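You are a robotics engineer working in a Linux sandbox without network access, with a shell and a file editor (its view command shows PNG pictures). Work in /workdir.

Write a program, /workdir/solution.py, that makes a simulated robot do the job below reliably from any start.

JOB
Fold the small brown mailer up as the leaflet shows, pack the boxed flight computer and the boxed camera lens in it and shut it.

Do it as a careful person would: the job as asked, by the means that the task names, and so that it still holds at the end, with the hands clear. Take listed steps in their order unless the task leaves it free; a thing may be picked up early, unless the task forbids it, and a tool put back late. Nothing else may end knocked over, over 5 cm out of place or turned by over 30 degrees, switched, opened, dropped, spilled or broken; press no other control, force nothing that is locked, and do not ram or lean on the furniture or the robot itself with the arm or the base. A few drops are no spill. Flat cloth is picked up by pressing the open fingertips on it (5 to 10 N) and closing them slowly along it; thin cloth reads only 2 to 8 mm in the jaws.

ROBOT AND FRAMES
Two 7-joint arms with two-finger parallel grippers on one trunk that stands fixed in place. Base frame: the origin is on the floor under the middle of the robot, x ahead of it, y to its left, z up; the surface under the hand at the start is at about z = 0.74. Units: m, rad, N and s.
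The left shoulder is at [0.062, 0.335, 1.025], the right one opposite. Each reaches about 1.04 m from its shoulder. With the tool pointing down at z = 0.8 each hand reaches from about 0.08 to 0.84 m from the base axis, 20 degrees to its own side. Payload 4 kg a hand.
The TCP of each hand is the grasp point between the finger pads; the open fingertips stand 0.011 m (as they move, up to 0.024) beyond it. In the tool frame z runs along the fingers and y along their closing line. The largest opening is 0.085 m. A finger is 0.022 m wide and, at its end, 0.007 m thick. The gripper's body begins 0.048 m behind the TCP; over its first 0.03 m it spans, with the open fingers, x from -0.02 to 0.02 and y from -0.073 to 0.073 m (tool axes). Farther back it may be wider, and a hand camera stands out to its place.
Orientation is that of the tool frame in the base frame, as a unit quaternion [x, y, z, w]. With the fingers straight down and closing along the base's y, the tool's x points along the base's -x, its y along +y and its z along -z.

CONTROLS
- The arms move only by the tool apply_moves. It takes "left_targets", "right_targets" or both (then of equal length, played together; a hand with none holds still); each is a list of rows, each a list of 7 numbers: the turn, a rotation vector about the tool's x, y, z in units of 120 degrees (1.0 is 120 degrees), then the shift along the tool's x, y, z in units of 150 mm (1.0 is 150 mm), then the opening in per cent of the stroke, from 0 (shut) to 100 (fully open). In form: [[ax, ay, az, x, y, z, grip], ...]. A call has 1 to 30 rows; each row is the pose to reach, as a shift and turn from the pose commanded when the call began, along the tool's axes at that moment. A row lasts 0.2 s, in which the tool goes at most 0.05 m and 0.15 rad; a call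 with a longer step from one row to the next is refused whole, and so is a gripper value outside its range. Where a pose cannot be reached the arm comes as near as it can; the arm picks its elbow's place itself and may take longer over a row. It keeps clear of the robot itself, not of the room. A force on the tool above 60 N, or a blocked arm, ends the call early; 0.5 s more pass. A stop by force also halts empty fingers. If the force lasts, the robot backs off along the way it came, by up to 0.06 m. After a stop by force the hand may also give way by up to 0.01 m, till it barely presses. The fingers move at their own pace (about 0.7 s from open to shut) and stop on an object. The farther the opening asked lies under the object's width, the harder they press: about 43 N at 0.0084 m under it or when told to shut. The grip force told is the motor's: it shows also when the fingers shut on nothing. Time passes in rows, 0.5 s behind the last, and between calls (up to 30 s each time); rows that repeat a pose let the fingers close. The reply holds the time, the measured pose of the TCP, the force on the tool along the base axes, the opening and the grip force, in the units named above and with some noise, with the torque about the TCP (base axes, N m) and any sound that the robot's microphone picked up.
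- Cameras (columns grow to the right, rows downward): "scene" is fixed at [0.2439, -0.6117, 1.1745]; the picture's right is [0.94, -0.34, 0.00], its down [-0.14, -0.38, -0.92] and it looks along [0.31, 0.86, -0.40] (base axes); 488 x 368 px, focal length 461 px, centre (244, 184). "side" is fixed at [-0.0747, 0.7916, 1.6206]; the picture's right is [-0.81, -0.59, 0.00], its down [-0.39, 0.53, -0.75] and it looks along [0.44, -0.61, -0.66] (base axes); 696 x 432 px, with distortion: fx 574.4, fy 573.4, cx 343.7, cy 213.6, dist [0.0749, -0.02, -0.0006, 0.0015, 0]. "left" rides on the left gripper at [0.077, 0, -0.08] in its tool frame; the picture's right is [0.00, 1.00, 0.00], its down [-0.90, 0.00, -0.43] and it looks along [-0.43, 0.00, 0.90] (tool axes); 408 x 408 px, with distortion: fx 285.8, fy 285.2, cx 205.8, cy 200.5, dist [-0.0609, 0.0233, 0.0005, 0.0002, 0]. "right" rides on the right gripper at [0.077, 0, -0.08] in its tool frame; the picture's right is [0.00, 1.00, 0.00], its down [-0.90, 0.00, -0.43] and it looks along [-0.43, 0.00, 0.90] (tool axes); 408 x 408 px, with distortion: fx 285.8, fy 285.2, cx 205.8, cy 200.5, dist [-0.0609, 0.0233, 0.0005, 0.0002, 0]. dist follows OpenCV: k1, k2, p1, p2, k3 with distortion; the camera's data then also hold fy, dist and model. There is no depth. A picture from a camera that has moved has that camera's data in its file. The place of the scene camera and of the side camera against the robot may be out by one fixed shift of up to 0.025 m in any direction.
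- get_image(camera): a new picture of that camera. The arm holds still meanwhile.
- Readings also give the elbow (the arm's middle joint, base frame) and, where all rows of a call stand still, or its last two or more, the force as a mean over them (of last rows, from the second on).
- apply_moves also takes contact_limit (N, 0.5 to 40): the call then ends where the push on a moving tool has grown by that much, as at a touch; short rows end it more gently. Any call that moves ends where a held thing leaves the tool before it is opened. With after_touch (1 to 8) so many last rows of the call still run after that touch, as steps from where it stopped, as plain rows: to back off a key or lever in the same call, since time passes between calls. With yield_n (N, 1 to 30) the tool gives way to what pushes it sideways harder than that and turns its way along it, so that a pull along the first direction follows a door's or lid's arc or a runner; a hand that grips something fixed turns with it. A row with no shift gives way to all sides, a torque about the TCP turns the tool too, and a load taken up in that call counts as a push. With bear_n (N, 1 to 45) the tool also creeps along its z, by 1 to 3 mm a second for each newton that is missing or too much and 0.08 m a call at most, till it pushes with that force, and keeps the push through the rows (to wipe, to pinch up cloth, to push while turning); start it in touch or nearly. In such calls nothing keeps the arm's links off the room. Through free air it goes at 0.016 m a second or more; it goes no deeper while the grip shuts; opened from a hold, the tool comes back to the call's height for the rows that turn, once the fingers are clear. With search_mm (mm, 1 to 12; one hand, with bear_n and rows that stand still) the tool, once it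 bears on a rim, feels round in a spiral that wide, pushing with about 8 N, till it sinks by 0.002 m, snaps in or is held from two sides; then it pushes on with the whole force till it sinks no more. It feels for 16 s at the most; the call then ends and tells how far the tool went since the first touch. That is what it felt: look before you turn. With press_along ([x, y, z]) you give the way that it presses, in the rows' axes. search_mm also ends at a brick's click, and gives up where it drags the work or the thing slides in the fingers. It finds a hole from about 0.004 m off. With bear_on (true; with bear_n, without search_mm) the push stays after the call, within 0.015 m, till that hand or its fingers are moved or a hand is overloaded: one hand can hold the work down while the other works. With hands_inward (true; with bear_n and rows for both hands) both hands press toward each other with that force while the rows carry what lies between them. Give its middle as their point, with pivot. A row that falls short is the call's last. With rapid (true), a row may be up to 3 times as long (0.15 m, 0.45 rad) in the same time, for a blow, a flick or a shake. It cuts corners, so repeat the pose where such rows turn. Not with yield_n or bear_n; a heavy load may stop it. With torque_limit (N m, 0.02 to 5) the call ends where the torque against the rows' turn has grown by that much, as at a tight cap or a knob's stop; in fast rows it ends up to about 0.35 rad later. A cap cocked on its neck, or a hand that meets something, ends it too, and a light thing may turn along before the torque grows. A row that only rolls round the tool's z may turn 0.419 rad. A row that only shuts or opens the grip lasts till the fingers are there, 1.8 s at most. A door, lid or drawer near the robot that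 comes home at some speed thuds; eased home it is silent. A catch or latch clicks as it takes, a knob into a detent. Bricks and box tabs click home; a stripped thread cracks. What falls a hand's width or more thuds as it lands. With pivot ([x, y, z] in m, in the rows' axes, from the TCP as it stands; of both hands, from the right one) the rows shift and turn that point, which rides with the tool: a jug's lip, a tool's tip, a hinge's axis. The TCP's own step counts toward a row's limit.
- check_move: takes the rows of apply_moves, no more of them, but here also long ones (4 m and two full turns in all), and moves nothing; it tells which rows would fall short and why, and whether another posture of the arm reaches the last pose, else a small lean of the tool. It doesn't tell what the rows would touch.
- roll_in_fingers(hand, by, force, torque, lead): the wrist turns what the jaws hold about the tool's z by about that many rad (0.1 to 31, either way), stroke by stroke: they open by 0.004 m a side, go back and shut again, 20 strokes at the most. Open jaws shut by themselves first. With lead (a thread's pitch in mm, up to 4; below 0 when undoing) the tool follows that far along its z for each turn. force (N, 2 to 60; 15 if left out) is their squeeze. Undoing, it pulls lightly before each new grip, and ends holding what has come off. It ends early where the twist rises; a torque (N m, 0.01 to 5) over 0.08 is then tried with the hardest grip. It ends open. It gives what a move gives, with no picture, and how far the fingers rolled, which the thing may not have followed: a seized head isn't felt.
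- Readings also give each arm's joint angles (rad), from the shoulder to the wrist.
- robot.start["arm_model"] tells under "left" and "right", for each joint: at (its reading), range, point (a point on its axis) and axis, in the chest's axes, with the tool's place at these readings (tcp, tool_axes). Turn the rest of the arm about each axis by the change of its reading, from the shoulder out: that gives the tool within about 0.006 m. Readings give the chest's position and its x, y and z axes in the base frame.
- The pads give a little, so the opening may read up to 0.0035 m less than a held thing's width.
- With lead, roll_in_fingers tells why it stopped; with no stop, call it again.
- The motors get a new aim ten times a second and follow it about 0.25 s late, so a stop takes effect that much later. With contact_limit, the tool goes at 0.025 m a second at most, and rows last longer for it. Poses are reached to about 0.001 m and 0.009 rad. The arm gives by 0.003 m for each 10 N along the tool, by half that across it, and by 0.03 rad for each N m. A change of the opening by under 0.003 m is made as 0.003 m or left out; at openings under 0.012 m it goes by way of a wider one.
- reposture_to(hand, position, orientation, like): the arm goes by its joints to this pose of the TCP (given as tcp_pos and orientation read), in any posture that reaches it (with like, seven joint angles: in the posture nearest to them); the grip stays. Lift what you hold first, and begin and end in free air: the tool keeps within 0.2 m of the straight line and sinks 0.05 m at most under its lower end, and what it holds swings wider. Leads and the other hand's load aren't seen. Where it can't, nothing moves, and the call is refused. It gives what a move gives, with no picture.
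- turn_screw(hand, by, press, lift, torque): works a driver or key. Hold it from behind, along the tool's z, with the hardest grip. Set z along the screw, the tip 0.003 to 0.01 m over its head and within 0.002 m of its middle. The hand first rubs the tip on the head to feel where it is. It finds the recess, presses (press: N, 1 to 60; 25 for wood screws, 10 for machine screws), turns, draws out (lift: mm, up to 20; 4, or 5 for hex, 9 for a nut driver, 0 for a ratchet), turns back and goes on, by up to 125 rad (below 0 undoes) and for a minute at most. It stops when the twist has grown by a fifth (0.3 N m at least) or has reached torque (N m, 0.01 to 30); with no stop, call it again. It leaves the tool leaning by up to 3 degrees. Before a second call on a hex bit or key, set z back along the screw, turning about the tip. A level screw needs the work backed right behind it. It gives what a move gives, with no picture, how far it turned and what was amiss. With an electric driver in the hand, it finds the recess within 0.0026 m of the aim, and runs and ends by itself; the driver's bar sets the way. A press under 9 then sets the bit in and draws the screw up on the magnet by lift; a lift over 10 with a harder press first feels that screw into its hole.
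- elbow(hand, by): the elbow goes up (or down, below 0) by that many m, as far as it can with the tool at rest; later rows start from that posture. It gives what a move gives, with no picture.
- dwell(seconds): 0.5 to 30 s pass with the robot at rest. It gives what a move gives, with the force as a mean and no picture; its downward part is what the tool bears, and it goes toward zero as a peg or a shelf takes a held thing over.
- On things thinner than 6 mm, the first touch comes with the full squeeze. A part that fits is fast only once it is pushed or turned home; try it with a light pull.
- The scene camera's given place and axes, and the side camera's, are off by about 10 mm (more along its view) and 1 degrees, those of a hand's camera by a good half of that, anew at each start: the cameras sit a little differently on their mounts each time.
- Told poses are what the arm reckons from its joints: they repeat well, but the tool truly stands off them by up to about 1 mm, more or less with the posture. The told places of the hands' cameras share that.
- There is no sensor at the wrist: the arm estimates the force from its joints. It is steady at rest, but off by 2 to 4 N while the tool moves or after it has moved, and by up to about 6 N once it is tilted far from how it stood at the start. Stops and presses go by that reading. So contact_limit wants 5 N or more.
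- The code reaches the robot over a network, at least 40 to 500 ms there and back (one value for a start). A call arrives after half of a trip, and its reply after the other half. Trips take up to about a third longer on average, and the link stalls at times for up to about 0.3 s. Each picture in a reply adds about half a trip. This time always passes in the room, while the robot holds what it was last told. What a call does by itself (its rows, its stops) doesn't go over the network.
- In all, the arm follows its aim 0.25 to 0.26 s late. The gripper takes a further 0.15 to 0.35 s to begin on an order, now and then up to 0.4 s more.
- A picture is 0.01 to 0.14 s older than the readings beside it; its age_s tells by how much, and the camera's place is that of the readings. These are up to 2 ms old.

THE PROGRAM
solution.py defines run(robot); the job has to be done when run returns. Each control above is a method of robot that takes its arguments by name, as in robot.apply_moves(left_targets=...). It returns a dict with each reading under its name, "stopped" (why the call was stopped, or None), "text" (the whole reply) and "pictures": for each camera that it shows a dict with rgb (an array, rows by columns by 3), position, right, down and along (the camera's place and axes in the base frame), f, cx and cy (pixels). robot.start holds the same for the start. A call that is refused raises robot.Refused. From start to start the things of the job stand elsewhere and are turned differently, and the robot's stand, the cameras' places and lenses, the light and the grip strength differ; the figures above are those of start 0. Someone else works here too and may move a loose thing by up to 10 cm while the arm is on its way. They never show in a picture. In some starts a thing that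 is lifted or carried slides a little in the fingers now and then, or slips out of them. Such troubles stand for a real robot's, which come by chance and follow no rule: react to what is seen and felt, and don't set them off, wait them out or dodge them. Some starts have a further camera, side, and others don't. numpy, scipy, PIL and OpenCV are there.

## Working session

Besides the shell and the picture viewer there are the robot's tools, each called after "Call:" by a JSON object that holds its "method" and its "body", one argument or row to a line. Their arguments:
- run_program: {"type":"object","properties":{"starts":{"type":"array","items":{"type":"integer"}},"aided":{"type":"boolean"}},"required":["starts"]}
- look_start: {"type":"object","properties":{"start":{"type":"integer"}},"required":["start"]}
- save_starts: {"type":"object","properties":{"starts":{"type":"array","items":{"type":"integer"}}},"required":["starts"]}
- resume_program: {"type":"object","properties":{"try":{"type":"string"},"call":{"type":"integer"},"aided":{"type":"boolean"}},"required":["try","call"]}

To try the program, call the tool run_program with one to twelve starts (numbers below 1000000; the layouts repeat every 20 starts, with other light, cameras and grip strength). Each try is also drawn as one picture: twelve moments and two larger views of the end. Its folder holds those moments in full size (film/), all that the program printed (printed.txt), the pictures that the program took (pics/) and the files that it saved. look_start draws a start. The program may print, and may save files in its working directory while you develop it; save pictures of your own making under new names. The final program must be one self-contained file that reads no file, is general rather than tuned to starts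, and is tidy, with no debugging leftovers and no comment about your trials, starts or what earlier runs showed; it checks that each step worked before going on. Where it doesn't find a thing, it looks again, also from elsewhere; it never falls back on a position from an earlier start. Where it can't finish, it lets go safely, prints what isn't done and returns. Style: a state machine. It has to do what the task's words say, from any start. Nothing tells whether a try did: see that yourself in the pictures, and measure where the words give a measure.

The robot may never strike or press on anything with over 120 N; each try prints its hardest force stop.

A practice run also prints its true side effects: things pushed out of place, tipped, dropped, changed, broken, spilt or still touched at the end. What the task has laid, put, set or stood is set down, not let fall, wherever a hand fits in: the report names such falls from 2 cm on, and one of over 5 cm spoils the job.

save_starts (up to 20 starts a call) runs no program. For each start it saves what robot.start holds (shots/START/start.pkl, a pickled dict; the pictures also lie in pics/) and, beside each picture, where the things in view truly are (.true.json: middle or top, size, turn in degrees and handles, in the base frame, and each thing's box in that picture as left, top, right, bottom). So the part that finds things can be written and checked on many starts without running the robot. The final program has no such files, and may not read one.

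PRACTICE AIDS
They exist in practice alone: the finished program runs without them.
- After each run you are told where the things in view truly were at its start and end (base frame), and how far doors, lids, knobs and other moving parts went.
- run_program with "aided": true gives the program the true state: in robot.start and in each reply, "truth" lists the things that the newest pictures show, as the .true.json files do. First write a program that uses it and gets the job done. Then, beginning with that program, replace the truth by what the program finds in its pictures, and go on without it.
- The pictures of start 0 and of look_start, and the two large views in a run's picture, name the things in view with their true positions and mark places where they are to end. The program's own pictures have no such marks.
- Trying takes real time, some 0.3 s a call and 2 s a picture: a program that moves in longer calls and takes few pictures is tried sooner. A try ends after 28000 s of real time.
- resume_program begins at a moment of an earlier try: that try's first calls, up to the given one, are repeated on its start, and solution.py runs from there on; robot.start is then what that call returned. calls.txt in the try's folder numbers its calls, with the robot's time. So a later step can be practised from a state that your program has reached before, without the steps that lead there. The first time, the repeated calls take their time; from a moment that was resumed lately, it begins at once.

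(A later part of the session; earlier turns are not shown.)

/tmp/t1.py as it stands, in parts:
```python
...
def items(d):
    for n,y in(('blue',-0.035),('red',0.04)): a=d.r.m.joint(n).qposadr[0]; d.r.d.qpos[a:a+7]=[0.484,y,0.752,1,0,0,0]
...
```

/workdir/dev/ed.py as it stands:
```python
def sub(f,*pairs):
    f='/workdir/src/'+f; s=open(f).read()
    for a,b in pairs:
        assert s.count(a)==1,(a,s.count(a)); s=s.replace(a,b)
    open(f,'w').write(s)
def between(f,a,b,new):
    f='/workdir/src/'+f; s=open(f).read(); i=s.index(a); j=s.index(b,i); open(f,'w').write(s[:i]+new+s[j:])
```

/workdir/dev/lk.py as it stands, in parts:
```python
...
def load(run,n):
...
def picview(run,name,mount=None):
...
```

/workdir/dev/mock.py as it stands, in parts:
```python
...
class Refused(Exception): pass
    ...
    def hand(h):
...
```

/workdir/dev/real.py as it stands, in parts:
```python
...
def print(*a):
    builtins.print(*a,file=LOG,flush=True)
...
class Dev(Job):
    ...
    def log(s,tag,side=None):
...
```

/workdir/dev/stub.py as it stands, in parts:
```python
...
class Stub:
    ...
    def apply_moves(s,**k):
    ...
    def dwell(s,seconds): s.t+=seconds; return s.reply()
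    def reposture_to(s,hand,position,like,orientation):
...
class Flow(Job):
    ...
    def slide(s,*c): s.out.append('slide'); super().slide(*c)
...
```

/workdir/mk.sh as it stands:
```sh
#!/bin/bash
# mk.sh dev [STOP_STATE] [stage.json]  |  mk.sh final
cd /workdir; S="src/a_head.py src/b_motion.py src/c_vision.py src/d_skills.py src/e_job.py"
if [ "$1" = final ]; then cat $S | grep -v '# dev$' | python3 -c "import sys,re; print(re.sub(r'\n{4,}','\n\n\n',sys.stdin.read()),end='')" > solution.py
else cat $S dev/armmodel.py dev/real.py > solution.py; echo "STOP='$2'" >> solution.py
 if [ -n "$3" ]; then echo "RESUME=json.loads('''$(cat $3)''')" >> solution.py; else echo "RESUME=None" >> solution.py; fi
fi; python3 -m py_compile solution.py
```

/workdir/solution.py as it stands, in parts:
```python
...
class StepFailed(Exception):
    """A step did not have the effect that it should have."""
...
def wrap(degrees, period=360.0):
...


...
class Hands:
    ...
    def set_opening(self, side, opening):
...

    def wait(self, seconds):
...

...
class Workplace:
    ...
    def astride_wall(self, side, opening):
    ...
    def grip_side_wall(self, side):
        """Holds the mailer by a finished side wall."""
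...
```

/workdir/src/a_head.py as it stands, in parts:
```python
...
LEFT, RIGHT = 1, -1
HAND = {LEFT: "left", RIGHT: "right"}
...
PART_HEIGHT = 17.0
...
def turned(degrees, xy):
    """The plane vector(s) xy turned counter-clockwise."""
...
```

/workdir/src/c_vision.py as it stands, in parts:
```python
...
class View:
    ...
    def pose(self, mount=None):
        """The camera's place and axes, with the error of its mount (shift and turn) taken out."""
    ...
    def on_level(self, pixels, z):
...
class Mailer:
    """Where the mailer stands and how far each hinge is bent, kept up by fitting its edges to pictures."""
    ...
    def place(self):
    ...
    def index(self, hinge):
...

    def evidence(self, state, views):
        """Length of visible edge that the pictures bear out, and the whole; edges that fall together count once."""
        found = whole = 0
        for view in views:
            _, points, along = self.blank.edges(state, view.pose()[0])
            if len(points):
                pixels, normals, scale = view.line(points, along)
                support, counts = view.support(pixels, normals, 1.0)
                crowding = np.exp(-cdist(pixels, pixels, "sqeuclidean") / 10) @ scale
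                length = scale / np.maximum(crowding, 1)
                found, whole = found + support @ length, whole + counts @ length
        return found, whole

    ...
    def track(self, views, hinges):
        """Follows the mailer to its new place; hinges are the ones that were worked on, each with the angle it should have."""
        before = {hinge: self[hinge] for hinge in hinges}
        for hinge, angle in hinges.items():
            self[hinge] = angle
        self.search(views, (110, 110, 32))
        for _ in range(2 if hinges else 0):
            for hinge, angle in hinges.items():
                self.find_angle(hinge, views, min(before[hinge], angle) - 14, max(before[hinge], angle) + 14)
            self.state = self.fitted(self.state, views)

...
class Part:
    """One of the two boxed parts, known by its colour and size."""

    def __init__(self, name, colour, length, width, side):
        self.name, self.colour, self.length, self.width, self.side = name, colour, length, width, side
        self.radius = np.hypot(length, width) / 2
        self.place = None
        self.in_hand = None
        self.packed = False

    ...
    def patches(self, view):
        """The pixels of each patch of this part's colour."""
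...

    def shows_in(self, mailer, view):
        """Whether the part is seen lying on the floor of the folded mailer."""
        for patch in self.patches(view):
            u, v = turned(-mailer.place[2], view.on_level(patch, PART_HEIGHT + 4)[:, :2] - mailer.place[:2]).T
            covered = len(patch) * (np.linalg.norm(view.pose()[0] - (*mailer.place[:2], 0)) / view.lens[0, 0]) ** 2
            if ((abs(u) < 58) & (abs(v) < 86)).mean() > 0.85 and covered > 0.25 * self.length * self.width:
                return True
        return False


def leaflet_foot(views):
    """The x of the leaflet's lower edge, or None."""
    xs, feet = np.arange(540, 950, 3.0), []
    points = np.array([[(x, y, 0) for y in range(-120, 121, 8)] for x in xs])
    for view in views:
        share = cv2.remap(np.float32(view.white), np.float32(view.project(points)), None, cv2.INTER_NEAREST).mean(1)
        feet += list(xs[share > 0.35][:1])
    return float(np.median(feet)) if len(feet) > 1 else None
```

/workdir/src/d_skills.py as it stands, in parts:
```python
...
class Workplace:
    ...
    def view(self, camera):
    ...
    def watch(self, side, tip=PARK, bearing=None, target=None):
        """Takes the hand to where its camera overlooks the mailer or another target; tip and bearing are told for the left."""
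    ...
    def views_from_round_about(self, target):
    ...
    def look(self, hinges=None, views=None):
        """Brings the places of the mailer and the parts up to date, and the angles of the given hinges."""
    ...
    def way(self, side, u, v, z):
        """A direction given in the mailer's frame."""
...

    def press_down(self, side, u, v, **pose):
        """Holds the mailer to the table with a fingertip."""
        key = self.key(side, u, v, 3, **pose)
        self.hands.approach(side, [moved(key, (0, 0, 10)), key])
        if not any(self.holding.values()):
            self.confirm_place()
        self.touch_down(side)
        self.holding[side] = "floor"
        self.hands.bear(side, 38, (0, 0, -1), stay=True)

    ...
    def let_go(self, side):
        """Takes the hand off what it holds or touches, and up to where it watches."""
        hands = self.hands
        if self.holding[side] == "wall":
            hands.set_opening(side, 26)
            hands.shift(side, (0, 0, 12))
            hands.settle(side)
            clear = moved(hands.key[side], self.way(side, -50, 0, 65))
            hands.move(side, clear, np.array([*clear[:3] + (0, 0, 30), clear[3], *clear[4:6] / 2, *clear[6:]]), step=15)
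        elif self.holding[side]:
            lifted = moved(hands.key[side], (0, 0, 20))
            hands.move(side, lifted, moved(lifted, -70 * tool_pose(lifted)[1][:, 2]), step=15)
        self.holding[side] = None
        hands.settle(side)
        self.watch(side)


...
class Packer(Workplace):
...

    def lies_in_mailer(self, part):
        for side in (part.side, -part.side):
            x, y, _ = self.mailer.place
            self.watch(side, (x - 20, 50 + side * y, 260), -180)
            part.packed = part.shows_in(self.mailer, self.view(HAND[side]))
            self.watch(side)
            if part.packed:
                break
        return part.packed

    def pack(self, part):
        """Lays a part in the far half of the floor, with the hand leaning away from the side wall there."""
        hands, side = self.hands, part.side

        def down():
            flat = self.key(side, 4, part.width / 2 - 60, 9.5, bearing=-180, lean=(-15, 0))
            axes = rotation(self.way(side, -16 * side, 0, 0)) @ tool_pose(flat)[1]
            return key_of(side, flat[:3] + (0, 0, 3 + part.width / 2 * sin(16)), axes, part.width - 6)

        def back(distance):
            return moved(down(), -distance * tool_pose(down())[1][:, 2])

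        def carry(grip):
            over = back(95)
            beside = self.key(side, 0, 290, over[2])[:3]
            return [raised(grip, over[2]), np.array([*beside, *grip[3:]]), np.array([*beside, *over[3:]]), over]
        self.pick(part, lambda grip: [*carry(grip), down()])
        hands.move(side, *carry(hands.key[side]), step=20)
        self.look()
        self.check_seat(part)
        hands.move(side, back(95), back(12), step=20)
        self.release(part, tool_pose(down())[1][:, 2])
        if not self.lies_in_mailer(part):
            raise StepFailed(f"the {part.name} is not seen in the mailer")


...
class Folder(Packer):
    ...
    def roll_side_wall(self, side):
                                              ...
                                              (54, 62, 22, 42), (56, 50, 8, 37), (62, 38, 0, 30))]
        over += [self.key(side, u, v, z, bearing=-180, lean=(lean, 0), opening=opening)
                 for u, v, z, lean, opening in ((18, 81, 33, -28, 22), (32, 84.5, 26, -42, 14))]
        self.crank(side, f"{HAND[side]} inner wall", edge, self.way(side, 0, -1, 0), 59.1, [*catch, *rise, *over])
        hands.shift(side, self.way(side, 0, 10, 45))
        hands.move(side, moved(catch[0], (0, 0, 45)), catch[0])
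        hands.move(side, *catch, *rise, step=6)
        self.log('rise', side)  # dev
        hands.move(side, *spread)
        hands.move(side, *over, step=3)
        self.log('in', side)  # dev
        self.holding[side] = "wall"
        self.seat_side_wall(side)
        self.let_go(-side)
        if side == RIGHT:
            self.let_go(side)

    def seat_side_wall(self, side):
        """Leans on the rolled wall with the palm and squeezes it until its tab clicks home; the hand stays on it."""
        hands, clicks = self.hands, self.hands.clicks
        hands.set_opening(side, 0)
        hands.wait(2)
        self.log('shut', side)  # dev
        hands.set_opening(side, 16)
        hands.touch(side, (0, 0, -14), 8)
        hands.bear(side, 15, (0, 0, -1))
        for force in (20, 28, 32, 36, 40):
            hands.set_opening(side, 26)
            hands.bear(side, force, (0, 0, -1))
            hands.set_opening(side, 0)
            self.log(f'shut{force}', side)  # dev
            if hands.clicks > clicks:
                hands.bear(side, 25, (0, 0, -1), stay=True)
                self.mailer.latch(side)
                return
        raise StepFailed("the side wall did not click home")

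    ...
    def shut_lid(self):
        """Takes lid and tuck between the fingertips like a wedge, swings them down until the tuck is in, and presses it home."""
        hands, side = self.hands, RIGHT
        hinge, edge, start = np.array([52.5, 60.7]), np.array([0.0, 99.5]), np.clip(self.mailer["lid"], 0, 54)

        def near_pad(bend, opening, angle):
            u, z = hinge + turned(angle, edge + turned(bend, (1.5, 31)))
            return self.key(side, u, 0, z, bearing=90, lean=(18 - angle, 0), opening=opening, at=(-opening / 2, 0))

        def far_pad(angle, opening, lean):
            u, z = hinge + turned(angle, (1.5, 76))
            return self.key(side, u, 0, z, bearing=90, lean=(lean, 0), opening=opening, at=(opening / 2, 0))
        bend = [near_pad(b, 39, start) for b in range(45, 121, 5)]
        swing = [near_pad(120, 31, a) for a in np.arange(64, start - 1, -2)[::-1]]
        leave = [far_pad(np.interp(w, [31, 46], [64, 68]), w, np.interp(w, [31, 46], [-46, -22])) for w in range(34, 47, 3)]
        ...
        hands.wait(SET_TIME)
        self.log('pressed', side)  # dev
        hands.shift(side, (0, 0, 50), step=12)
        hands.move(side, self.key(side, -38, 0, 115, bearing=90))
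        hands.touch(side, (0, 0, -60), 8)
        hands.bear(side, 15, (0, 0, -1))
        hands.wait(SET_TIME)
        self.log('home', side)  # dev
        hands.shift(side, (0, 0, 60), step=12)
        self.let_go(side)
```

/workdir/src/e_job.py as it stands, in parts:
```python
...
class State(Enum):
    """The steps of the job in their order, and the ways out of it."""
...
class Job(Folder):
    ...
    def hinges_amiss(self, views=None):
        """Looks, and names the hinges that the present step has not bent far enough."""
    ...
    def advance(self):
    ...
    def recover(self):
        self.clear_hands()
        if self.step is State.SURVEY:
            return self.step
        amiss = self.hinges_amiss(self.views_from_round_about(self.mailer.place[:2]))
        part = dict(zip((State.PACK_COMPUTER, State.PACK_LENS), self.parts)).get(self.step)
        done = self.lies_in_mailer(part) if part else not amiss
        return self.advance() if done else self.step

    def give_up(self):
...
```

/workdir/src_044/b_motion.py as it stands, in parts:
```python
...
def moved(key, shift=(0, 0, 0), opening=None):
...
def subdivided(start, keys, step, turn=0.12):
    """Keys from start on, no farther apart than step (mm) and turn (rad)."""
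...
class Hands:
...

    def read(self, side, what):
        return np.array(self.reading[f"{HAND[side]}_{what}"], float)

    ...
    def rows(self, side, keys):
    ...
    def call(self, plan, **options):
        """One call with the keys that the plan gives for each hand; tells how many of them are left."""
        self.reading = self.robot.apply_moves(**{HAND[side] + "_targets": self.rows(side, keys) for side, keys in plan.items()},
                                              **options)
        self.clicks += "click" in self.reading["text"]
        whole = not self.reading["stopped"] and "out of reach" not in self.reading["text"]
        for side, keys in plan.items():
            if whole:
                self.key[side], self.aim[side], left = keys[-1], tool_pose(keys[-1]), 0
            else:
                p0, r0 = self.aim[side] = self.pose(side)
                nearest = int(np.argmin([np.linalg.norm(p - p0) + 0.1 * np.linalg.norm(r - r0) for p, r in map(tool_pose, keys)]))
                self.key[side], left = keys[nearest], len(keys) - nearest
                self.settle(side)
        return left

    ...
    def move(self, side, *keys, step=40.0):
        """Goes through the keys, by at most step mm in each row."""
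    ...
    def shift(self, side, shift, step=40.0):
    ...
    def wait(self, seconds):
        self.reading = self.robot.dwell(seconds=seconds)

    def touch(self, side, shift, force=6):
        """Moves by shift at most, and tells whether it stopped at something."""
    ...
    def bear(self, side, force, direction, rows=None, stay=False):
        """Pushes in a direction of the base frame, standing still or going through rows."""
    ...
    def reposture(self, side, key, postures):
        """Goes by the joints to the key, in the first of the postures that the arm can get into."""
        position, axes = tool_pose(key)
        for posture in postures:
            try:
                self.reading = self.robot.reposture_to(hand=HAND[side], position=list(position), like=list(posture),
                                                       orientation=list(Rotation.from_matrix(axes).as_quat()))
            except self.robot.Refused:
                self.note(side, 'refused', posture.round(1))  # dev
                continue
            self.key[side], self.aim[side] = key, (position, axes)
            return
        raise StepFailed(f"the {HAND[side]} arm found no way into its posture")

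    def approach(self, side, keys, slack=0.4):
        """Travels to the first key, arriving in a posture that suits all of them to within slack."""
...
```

```bash
cd /workdir; sed -n '/== LEFT_WALL/,/== RIGHT_WALL/p' runs/046_start11/log.txt | cut -c1-170; for s in 10 11 12 13 15 16 19 21 28 20; do echo -n "$s: "; sed -n '/== RIGHT_WALL/,/== PACK_COMP/p' runs/046_start$s/log.txt | grep -E "slid|crank|look.*iw| rise" | sed -E 's/(lbe|lfe|rbe|rfe|bw|fw| t|liw|low|lwt)-?[0-9]+ ?//g; s/ o?F\[[^]]*\]//g; s/look \[[^]]*\]//; s/ w[0-9]+//; s/box\[[^]]*\]//' | tr '\n' ' ' | sed -E 's/ +/ /g' | cut -c1-260; echo; done; grep -h -E "awkward|refused|short|lag True" runs/046*/log.txt | cut -c1-100
```

```text
== LEFT_WALL call 259 t669.2 real 1139 cpu 59
264   push [  0 214   0] F[ 0 12  1] w85 oF[-3 -2 38]
270   slid60 [  1 158  47] F[0 0 0] w85 oF[-2 -3 37] box[0 1 0] bw81 fw85 lbe90 lfe92 liw77 low2 lwt8 rbe-14 rfe-32
272   crank60 [  0 143  51] F[0 2 0] w85 oF[-1 -2 37] box[0 1 0] bw81 fw85 lbe90 lfe92 liw89 low7 lwt10 rbe-14 rfe-32
276 look [471   1   1] err [ 0.6 -0.1  0.4] q0.51   liw45/45
281   rise [  1 107  72] F[1 0 1] w0 oF[-1 -2 36] box[-1  0  0] bw81 fw85 lbe90 lfe92 liw76 low62 lwt8 rbe-14 rfe-32
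285   in [30 83 28] F[-4 -2  3] w15 oF[ 0 -1 36] box[ 0  1 -1] bw82 fw85 lbe90 lfe90 liw124 low90 lwt48 rbe-14 rfe-32
288   shut [32 86 26] F[-1  1  0] w9 oF[ 0 -1 37] box[ 0  1 -1] bw82 fw85 lbe90 lfe90 liw120 low90 lwt59 rbe-14 rfe-32
295   shut20 [33 86 16] F[-3  3 23] w10 oF[ 0 -1 37] box[ 1  1 -1] bw82 fw85 lbe90 lfe90 liw109 low90 lwt71 rbe-14 rfe-32
    296 heard: click
299   shut28 [33 86 15] F[-4  4 26] w10 oF[ 1 -1 36] box[ 1  1 -1] bw88 fw88 lbe90 lfe90 liw89 low90 lwt92 rbe-14 rfe-32
306 look [476  -6   0] err [ 2.5 -2.5 -0.1] q0.55   low76/90
Could not roll over the left wall: the left outer wall stands at 76 degrees.
307   failed  box[-3  2  0] bw88 fw89 lbe90 lfe90 liw86 low90 lwt94 rbe-14 t31
    312 left lag True [-3.5 -0.4  1.6]
335 look [473  -1   0] err [ 2.8  0.1 -0.2] q0.67   low90/90
== RIGHT_EARS call 335 t838.6 real 1444 cpu 73
342 look [471  -3   1] err [ 1.2 -1.9 -0.3] q0.59  
351   ear [ 24 -60  12] F[ 2  0 -2] w0 oF[ 0  0 -1] box[-1  1  0] bw89 lbe90 lfe90 liw87 low90 lwt93 rbe153 rfe-32
358   ear [-25 -60  12] F[ 1  1 -2] w0 oF[ 1  0 -1] box[-2  1 -1] bw89 fw89 lbe90 lfe90 liw87 low90 lwt93 rbe91 rfe148
364 look [469  -2   0] err [ 0.4  0.  -0.4] q0.58   fw87/89 bw87/89 t38/31 rfe83/88 rbe86/91
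== RIGHT_WALL call 364 t938.6 real 1637 cpu 85
10: 343 crank60 [ 2 -159 59] riw83 rwt2 347 err [-1. -0.9 0.4] q0.50 riw43/40 352 rise [ -2 -109 73] riw63 row66 rwt7 

11: 376 crank60 [ 1 -148 55] riw100 rwt3 380 err [ 0.6 -0.6 -0. ] q0.52 riw50/51 385 rise [ -1 -107 73] riw87 row50 rwt8 

12: 324 crank60 [ 2 -163 57] riw84 rwt4 328 err [-2.1 0.3 0.7] q0.58 riw43/40 333 rise [ 0 -106 73] riw51 row76 rwt5 

13: 373 crank60 [ 2 -157 57] riw89 rwt3 377 err [-1.5 1.2 0.7] q0.57 riw43/43 382 rise [ -3 -110 73] riw70 row64 rwt7 

15: 324 slid30 [ 1 -186 37] riw45 row2 rwt12 326 crank30 [ 0 -143 51] riw84 row12 rwt13 330 err [-0.5 0. 0.3] q0.55 riw42/41 335 rise [ 0 -105 73] riw52 row76 rwt5 

16: 345 crank60 [ 1 -152 57] riw90 rwt3 349 err [-2.1 -0.2 0.1] q0.56 riw46/44 354 rise [ 1 -110 73] riw75 row57 rwt8 

19: 326 crank60 [ 1 -160 59] riw81 rwt3 330 err [ 0.9 1.7 -0.1] q0.54 riw43/39 335 rise [ -2 -111 73] riw60 row68 rwt7 

21: 329 slid30 [ 1 -186 37] riw47 rwt12 331 crank30 [ 0 -143 51] riw86 row9 rwt12 335 err [-2.3 1.9 0.9] q0.49 riw42/42 340 rise [ -1 -109 73] riw58 row71 rwt6 

28: 346 crank60 [ 2 -155 57] riw91 rwt2 350 err [-2.2 1. 0.3] q0.61 riw45/44 355 rise [ 1 -109 73] riw74 row62 rwt8 

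20: 325 slid30 [ 0 -180 37] riw48 rwt12 327 crank30 [ 1 -143 51] riw80 row9 rwt12 331 err [-0.9 -0.5 0.2] q0.57 riw42/39 336 rise [ 0 -109 72] riw59 row67 rwt7 

    312 left lag True [-3.5 -0.4  1.6]
    489 right awkward 1.68 173.42
    86 right awkward 1.63 2.13
    489 right awkward 1.62 173.81
    490 right refused [-0.6  0.5 -1.1  1.5 -2.7 -1.5  1.1]
    55 right awkward 2.22 8.08
    497 right refused [-0.6  0.5 -1.1  1.5 -2.7 -1.5  1.1]
```

View /workdir/runs/046_start11/film.png

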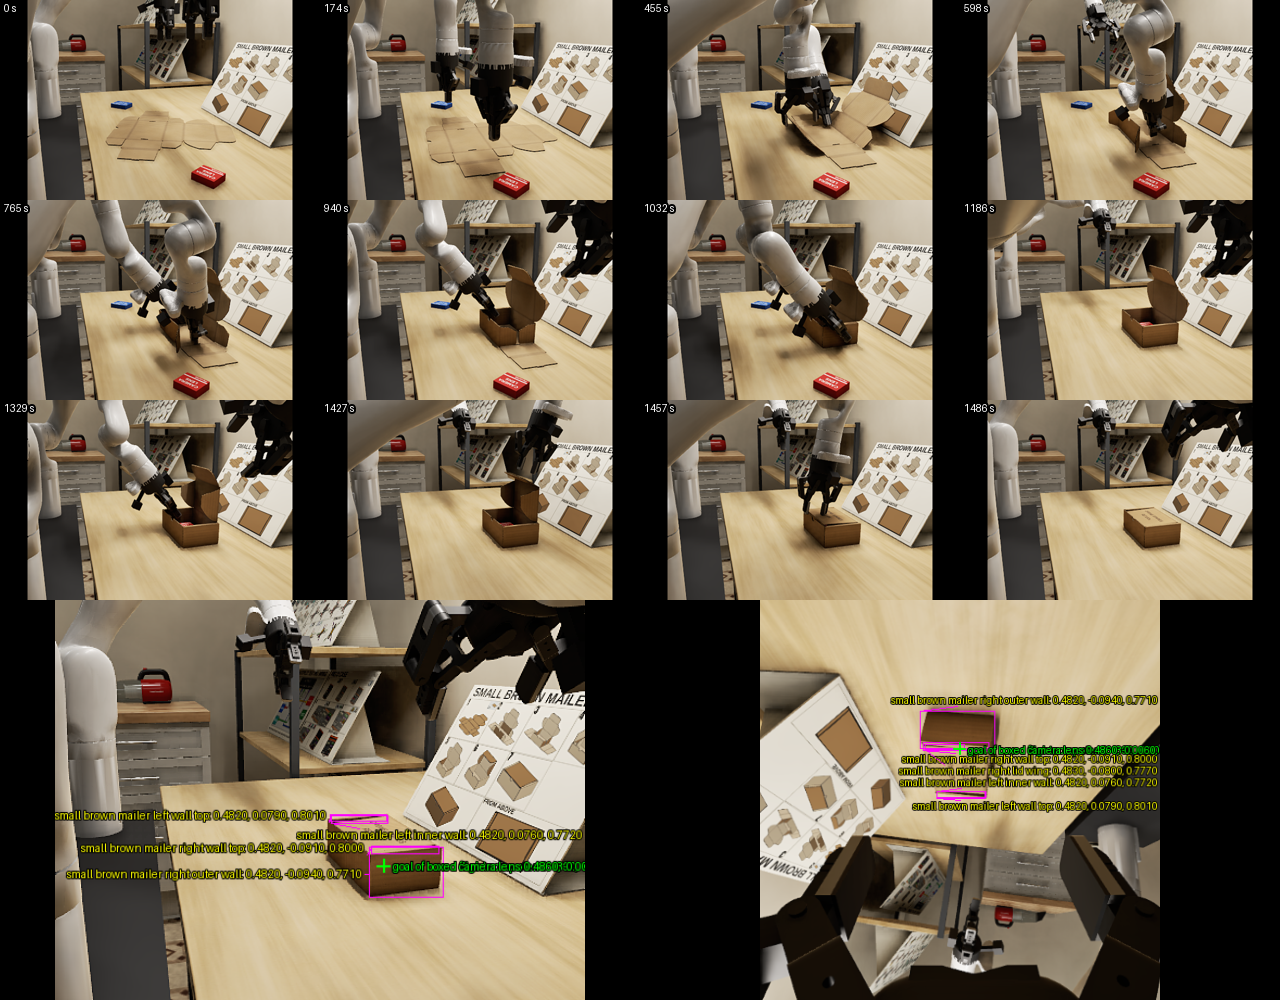

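```bash
cd /workdir; cp -r src src_046; python3 - <<'E'
exec(open('/workdir/dev/ed.py').read())
sub('c_vision.py',
('''        before = {hinge: self[hinge] for hinge in hinges}
''','''        hinges = {hinge: angle for hinge, angle in hinges.items() if not self.locked[self.index(hinge)]}
        before = {hinge: self[hinge] for hinge in hinges}
'''),
('''    def evidence(self''','''    def latched(self, side):
        return self.locked[self.index(f"{HAND[side]} inner wall")]

    def evidence(self'''),
('''        self.radius = np.hypot(length, width) / 2
''','''        self.radius = np.hypot(length, width) / 2
        self.berth = np.array([4, side * (width / 2 - 60)])
'''),
('''    """One of the two boxed parts, known by its colour and size."""''','''    """One of the two boxed parts, known by its colour and size; its berth in the mailer is the half away from its hand."""'''))
between('c_vision.py','    def shows_in(','def leaflet_foot','''    def spot_in(self, mailer, view):
        """The u and v at which the part is seen on the floor of the folded mailer, or None."""
        for patch in self.patches(view):
            spread = turned(-mailer.place[2], view.on_level(patch, PART_HEIGHT + 4)[:, :2] - mailer.place[:2])
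            covered = len(patch) * (np.linalg.norm(view.pose()[0] - (*mailer.place[:2], 0)) / view.lens[0, 0]) ** 2
            if (abs(spread) < (60, 88)).all(1).mean() > 0.8 and covered > 0.2 * self.length * self.width:
                return np.percentile(spread, (2, 98), axis=0).mean(0)
        return None


''')
sub('b_motion.py',
('''        self.reading = self.robot.apply_moves(**{HAND[side] + "_targets": self.rows(side, keys) for side, keys in plan.items()},
                                              **options)
        self.clicks += "click" in self.reading["text"]
''','''        targets = {HAND[side] + "_targets": self.rows(side, keys) for side, keys in plan.items()}
        self.take_in(self.robot.apply_moves(**targets, **options))
'''),
('''        self.reading = self.robot.dwell(seconds=seconds)''','''        self.take_in(self.robot.dwell(seconds=seconds))'''),
('''                self.reading = self.robot.reposture_to(hand=HAND[side], position=list(position), like=list(posture),
                                                       orientation=list(Rotation.from_matrix(axes).as_quat()))''',
'''                self.take_in(self.robot.reposture_to(hand=HAND[side], position=list(position), like=list(posture),
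                                                     orientation=list(Rotation.from_matrix(axes).as_quat())))'''),
('''    def read(self, side, what):''','''    def take_in(self, reading):
        self.reading = reading
        self.clicks += "click" in reading["text"]

    def read(self, side, what):'''))
between('d_skills.py','    def lies_in_mailer(','    def pack(','''    def seen_in_mailer(self, part):
        """Looks into the mailer from above, with either camera; gives the part's u and v, or None."""
        x, y, _ = self.mailer.place
        for side in (part.side, -part.side):
            self.watch(side, (x - 20, 50 + side * y, 260), -180)
            spot = part.spot_in(self.mailer, self.view(HAND[side]))
            self.log(f'spot {spot if spot is None else spot.round()}')  # dev
            self.watch(side)
            if spot is not None:
                return spot
        return None

    def stowed(self, part):
        """Tells whether the part lies in the mailer; if it has landed off its berth, a fingertip draws it there."""
        hands, side = self.hands, part.side
        for _ in range(3):
            spot = self.seen_in_mailer(part)
            part.packed = spot is not None
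            if not part.packed or abs(spot - part.berth)[1] < 11:
                break
            above = self.key(side, np.clip(spot[0], -25, 10), np.clip(side * spot[1], -52, 52), 72, bearing=-180, lean=(-15, 0))
            hands.approach(side, [above, moved(above, (0, 0, -55))])
            if hands.touch(side, (0, 0, -62)):
                drawn = moved(hands.key[side], self.way(side, 0, side * (part.berth - spot)[1], 0))
                hands.bear(side, 8, (0, 0, -1), [hands.key[side]] * 2 + subdivided(hands.key[side], [drawn], 5) + [drawn] * 2)
                self.log('drawn', side)  # dev
            self.watch(side)
            self.look()
        return part.packed

''')
sub('d_skills.py',
('''        """Lays a part in the far half of the floor, with the hand leaning away from the side wall there."""''','''        """Lays a part in its berth, with the hand leaning away from the side wall there."""'''),
('''self.key(side, 4, part.width / 2 - 60, 9.5,''','''self.key(side, *part.berth * (1, side), 9.5,'''),
('''        if not self.lies_in_mailer(part):''','''        if not self.stowed(part):'''),
('''    def press_down(self, side, u, v, **pose):
        """Holds the mailer to the table with a fingertip."""
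        key = self.key(side, u, v, 3, **pose)''','''    def press_down(self, side, u, v, z=3, **pose):
        """Holds the mailer to the table with a fingertip."""
        key = self.key(side, u, v, z, **pose)'''),
('''        hinge, edge, start = np.array([52.5, 60.7]), np.array([0.0, 99.5]), np.clip(self.mailer["lid"], 0, 54)
''','''        hinge, edge, start = np.array([52.5, 60.7]), np.array([0.0, 99.5]), np.clip(self.mailer["lid"], 0, 54)
        if start > 20:
            self.press_down(-side, 20, 86, 62, bearing=-180, lean=(0, 55), at=(0, 6.5))
'''),
('''        hands.shift(side, (0, 0, 60), step=12)
        self.let_go(side)
''','''        hands.shift(side, (0, 0, 60), step=12)
        self.let_go(side)
        self.let_go(-side)
'''),
('''        hands.move(side, *spread)
        hands.move(side, *over, step=3)
        self.log('in', side)  # dev
        self.holding[side] = "wall"
        self.seat_side_wall(side)
''','''        hands.move(side, *spread)
        hands.clicks = 0
        hands.move(side, *over, step=3)
        self.log('in', side)  # dev
        self.holding[side] = "wall"
        self.seat_side_wall(side)
'''),
('''        hands, clicks = self.hands, self.hands.clicks
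''','''        hands = self.hands
'''),
('''            if hands.clicks > clicks:''','''            if hands.clicks:'''))
sub('e_job.py',
('''        amiss = self.hinges_amiss(self.views_from_round_about(self.mailer.place[:2]))
        part = dict(zip((State.PACK_COMPUTER, State.PACK_LENS), self.parts)).get(self.step)
        done = self.lies_in_mailer(part) if part else not amiss
        return self.advance() if done else self.step
''','''        done = not self.hinges_amiss(self.views_from_round_about(self.mailer.place[:2]))
        if self.step in (State.LEFT_WALL, State.RIGHT_WALL):
            done = self.mailer.latched(LEFT if self.step is State.LEFT_WALL else RIGHT)
        elif self.step in (State.PACK_COMPUTER, State.PACK_LENS):
            done = self.stowed(self.parts[self.step is State.PACK_LENS])
        return self.advance() if done else self.step
'''))
E
cat > /tmp/t.py <<'E'
exec(open('/workdir/dev/lk.py').read())
import os,re
for run in sorted(glob.glob('/workdir/runs/046_*'))+['/workdir/runs/044_start8']:
    r=run.split('/')[-1]; out=''
    L=[pickle.load(open(f,'rb')) for f in sorted(glob.glob(run+'/look_*.pkl'))[-14:]]
    D=[d for d in L if d['step']=='PACK_LENS'][-1]; m=Mailer(); m.state=D['state']
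    for f in sorted(glob.glob(run+'/pics/*t.json')):
        j=json.load(open(f))
        if abs(j['position'][1])<0.1 and 1.07<j['position'][2]<1.11 and j['along'][0]>0.3 and j['along'][2]<-0.85 and int(os.path.basename(f)[:3])>380:
            cam=0 if 'left' in f else 1
            v=picview(r,os.path.basename(f)[:-5],D['views'][cam][1])
            p=Part('c','blue',72,52,1) if cam==0 else Part('l','red',56,46,-1)
            s=p.spot_in(m,v); out+=f' {p.colour} {None if s is None else (s-p.berth).round()}'
    print(r,out)
E
python3 /tmp/t.py
```

```text
046_start10  blue [-1. -0.] red [ 1. -2.]
046_start11  blue [-1.  3.] red [ 0. -0.]
046_start12  blue [-1. -1.] red [-1. -0.]
046_start13  blue [-0.  1.] red [-1.  1.]
046_start15  blue [2. 3.] red [ 3. -2.]
046_start16  blue [-0.  2.] red [-2. -0.]
046_start19  blue [-3. -1.] red [0. 3.]
046_start20  blue [-2.  1.] red [0. 1.]
046_start21  blue [-2.  4.] red [-2.  0.]
046_start28  blue [ 1. -0.] red [-1.  0.]
044_start8  blue [-3. -2.] red [1. 4.] red [1. 4.] red [1. 3.] red [2. 3.]
```

```bash
cd /workdir; cat > dev/inject.py <<'E'

import os
class Inj(Dev):
    def __init__(s,robot):
        super().__init__(robot); s.did=set(); R=s.R=np.random.default_rng(int.from_bytes(os.urandom(4),'big'))
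        s.flat=R.choice(['BACK_WALL','LEFT_EARS','LEFT_WALL']); s.wall=R.choice(['RIGHT_EARS','RIGHT_WALL','PACK_LENS','LEFT_WING','SHUT'])
        s.dropv={'PACK_COMPUTER':R.uniform(5,65),'PACK_LENS':R.uniform(-8,70)}
        print('INJ',s.flat,s.wall,s.dropv)
        orig=s.hands.call
        def call(plan,**o):
            n=s.step.name
            if s.hands.carrying and n in s.dropv and n not in s.did:
                (side,keys),=plan.items(); v=[side*(k[1]-s.mailer.place[1]) for k in keys]
                if min(v)<s.dropv[n]:
                    i=next(i for i,x in enumerate(v) if x<s.dropv[n]); s.did.add(n); print('INJ drop at',round(v[i]))
                    orig({side:keys[:i+1]}); orig({side:[moved(keys[i],opening=keys[i][6]+18)]*3}); raise StepFailed('injected drop')
            return orig(plan,**o)
        s.hands.call=call
    def log(s,tag,side=None):
        super().log(tag,side)
        if tag.startswith('spot') and s.aided:
            for p in s.parts:
                t=s.T.get(p.name); c=np.array(t['centre'])*1000
                if abs(c[1])<200: print('       true',p.colour,turned(-s.mailer.place[2],c[:2]-s.mailer.place[:2]).round(),round(c[2]-740),round(wrap(t['yaw'],180)))
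        if tag=='wedge' and 'wedge' not in s.did:
            s.did.add('wedge'); H=s.hands; print('INJ open wedge')
            H.set_opening(RIGHT,80); H.shift(RIGHT,(0,0,120),step=12)
            def far(a):
                u,z=np.array([52.5,60.7])+turned(a,(1.5,76)); return s.key(RIGHT,u,0,z,bearing=90,lean=(10,0),opening=0,at=(-6,0))
            H.set_opening(RIGHT,0); H.move(RIGHT,moved(far(-5),(12,0,120)),moved(far(-5),(12,0,0)),*[far(a) for a in range(0,84,6)],step=8); H.wait(8); H.shift(RIGHT,(0,0,150),step=12)
            raise StepFailed('injected shut')
    def stage(s):
        super().stage(); n=s.step.name; R=s.R
        if n==s.flat and 'flat' not in s.did:
            s.did.add('flat'); print('INJ slide'); s.slide(np.array([R.uniform(-70,-20),R.uniform(-60,60)]),R.uniform(-18,18))
            for sd in HAND: s.let_go(sd)
        if n==s.wall and 'wall' not in s.did:
            s.did.add('wall'); print('INJ drag')
            for sd in HAND: s.let_go(sd)
            s.grip_side_wall(LEFT); s.mailer.state[:3]+=R.choice([-55,30]),R.uniform(-50,50),R.uniform(-18,18); s.hands.move(LEFT,s.astride_wall(LEFT,0),step=5); s.let_go(LEFT); s.look()
def run(robot):
    d=Inj(robot)
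    try: d.run()
    except SystemExit: pass
    print('end',d.hands.reading.get('clock'),f'real {time.time()-d.t0:.0f} cpu {time.process_time():.0f}')
E
sed -i 's/lies_in_mailer/stowed/' dev/stub.py; python3 dev/stub.py 12 2>&1 | tail -3 | cut -c1-300; ./mk.sh dev; cat dev/inject.py >> solution.py; python3 -m py_compile solution.py
```

```text
  File "<string>", line 345, in spot_in
  File "<string>", line 308, in patches
AttributeError: 'NoneType' object has no attribute 'coloured'
```

```bash
cd /workdir; sed -i '54i\    def seen_in_mailer(s,p): return p.berth+0' dev/stub.py; python3 dev/stub.py 12 2>&1 | tail -2 | cut -c1-300; grep -n "shows_in" dev/*.py src/*.py
```

```text
The mailer is folded, packed and shut.
12 700 [462.   0.   0.] blue[388. 336.]>[353. 340.] red[ 399. -338.]>[ 373. -380.] slide slide slide t 960 calls 332 rep 21 pics 117 cpu 7
dev/stub.py:41:        for p in s.parts: p.find=lambda v:True; p.shows_in=lambda m,v:True
```

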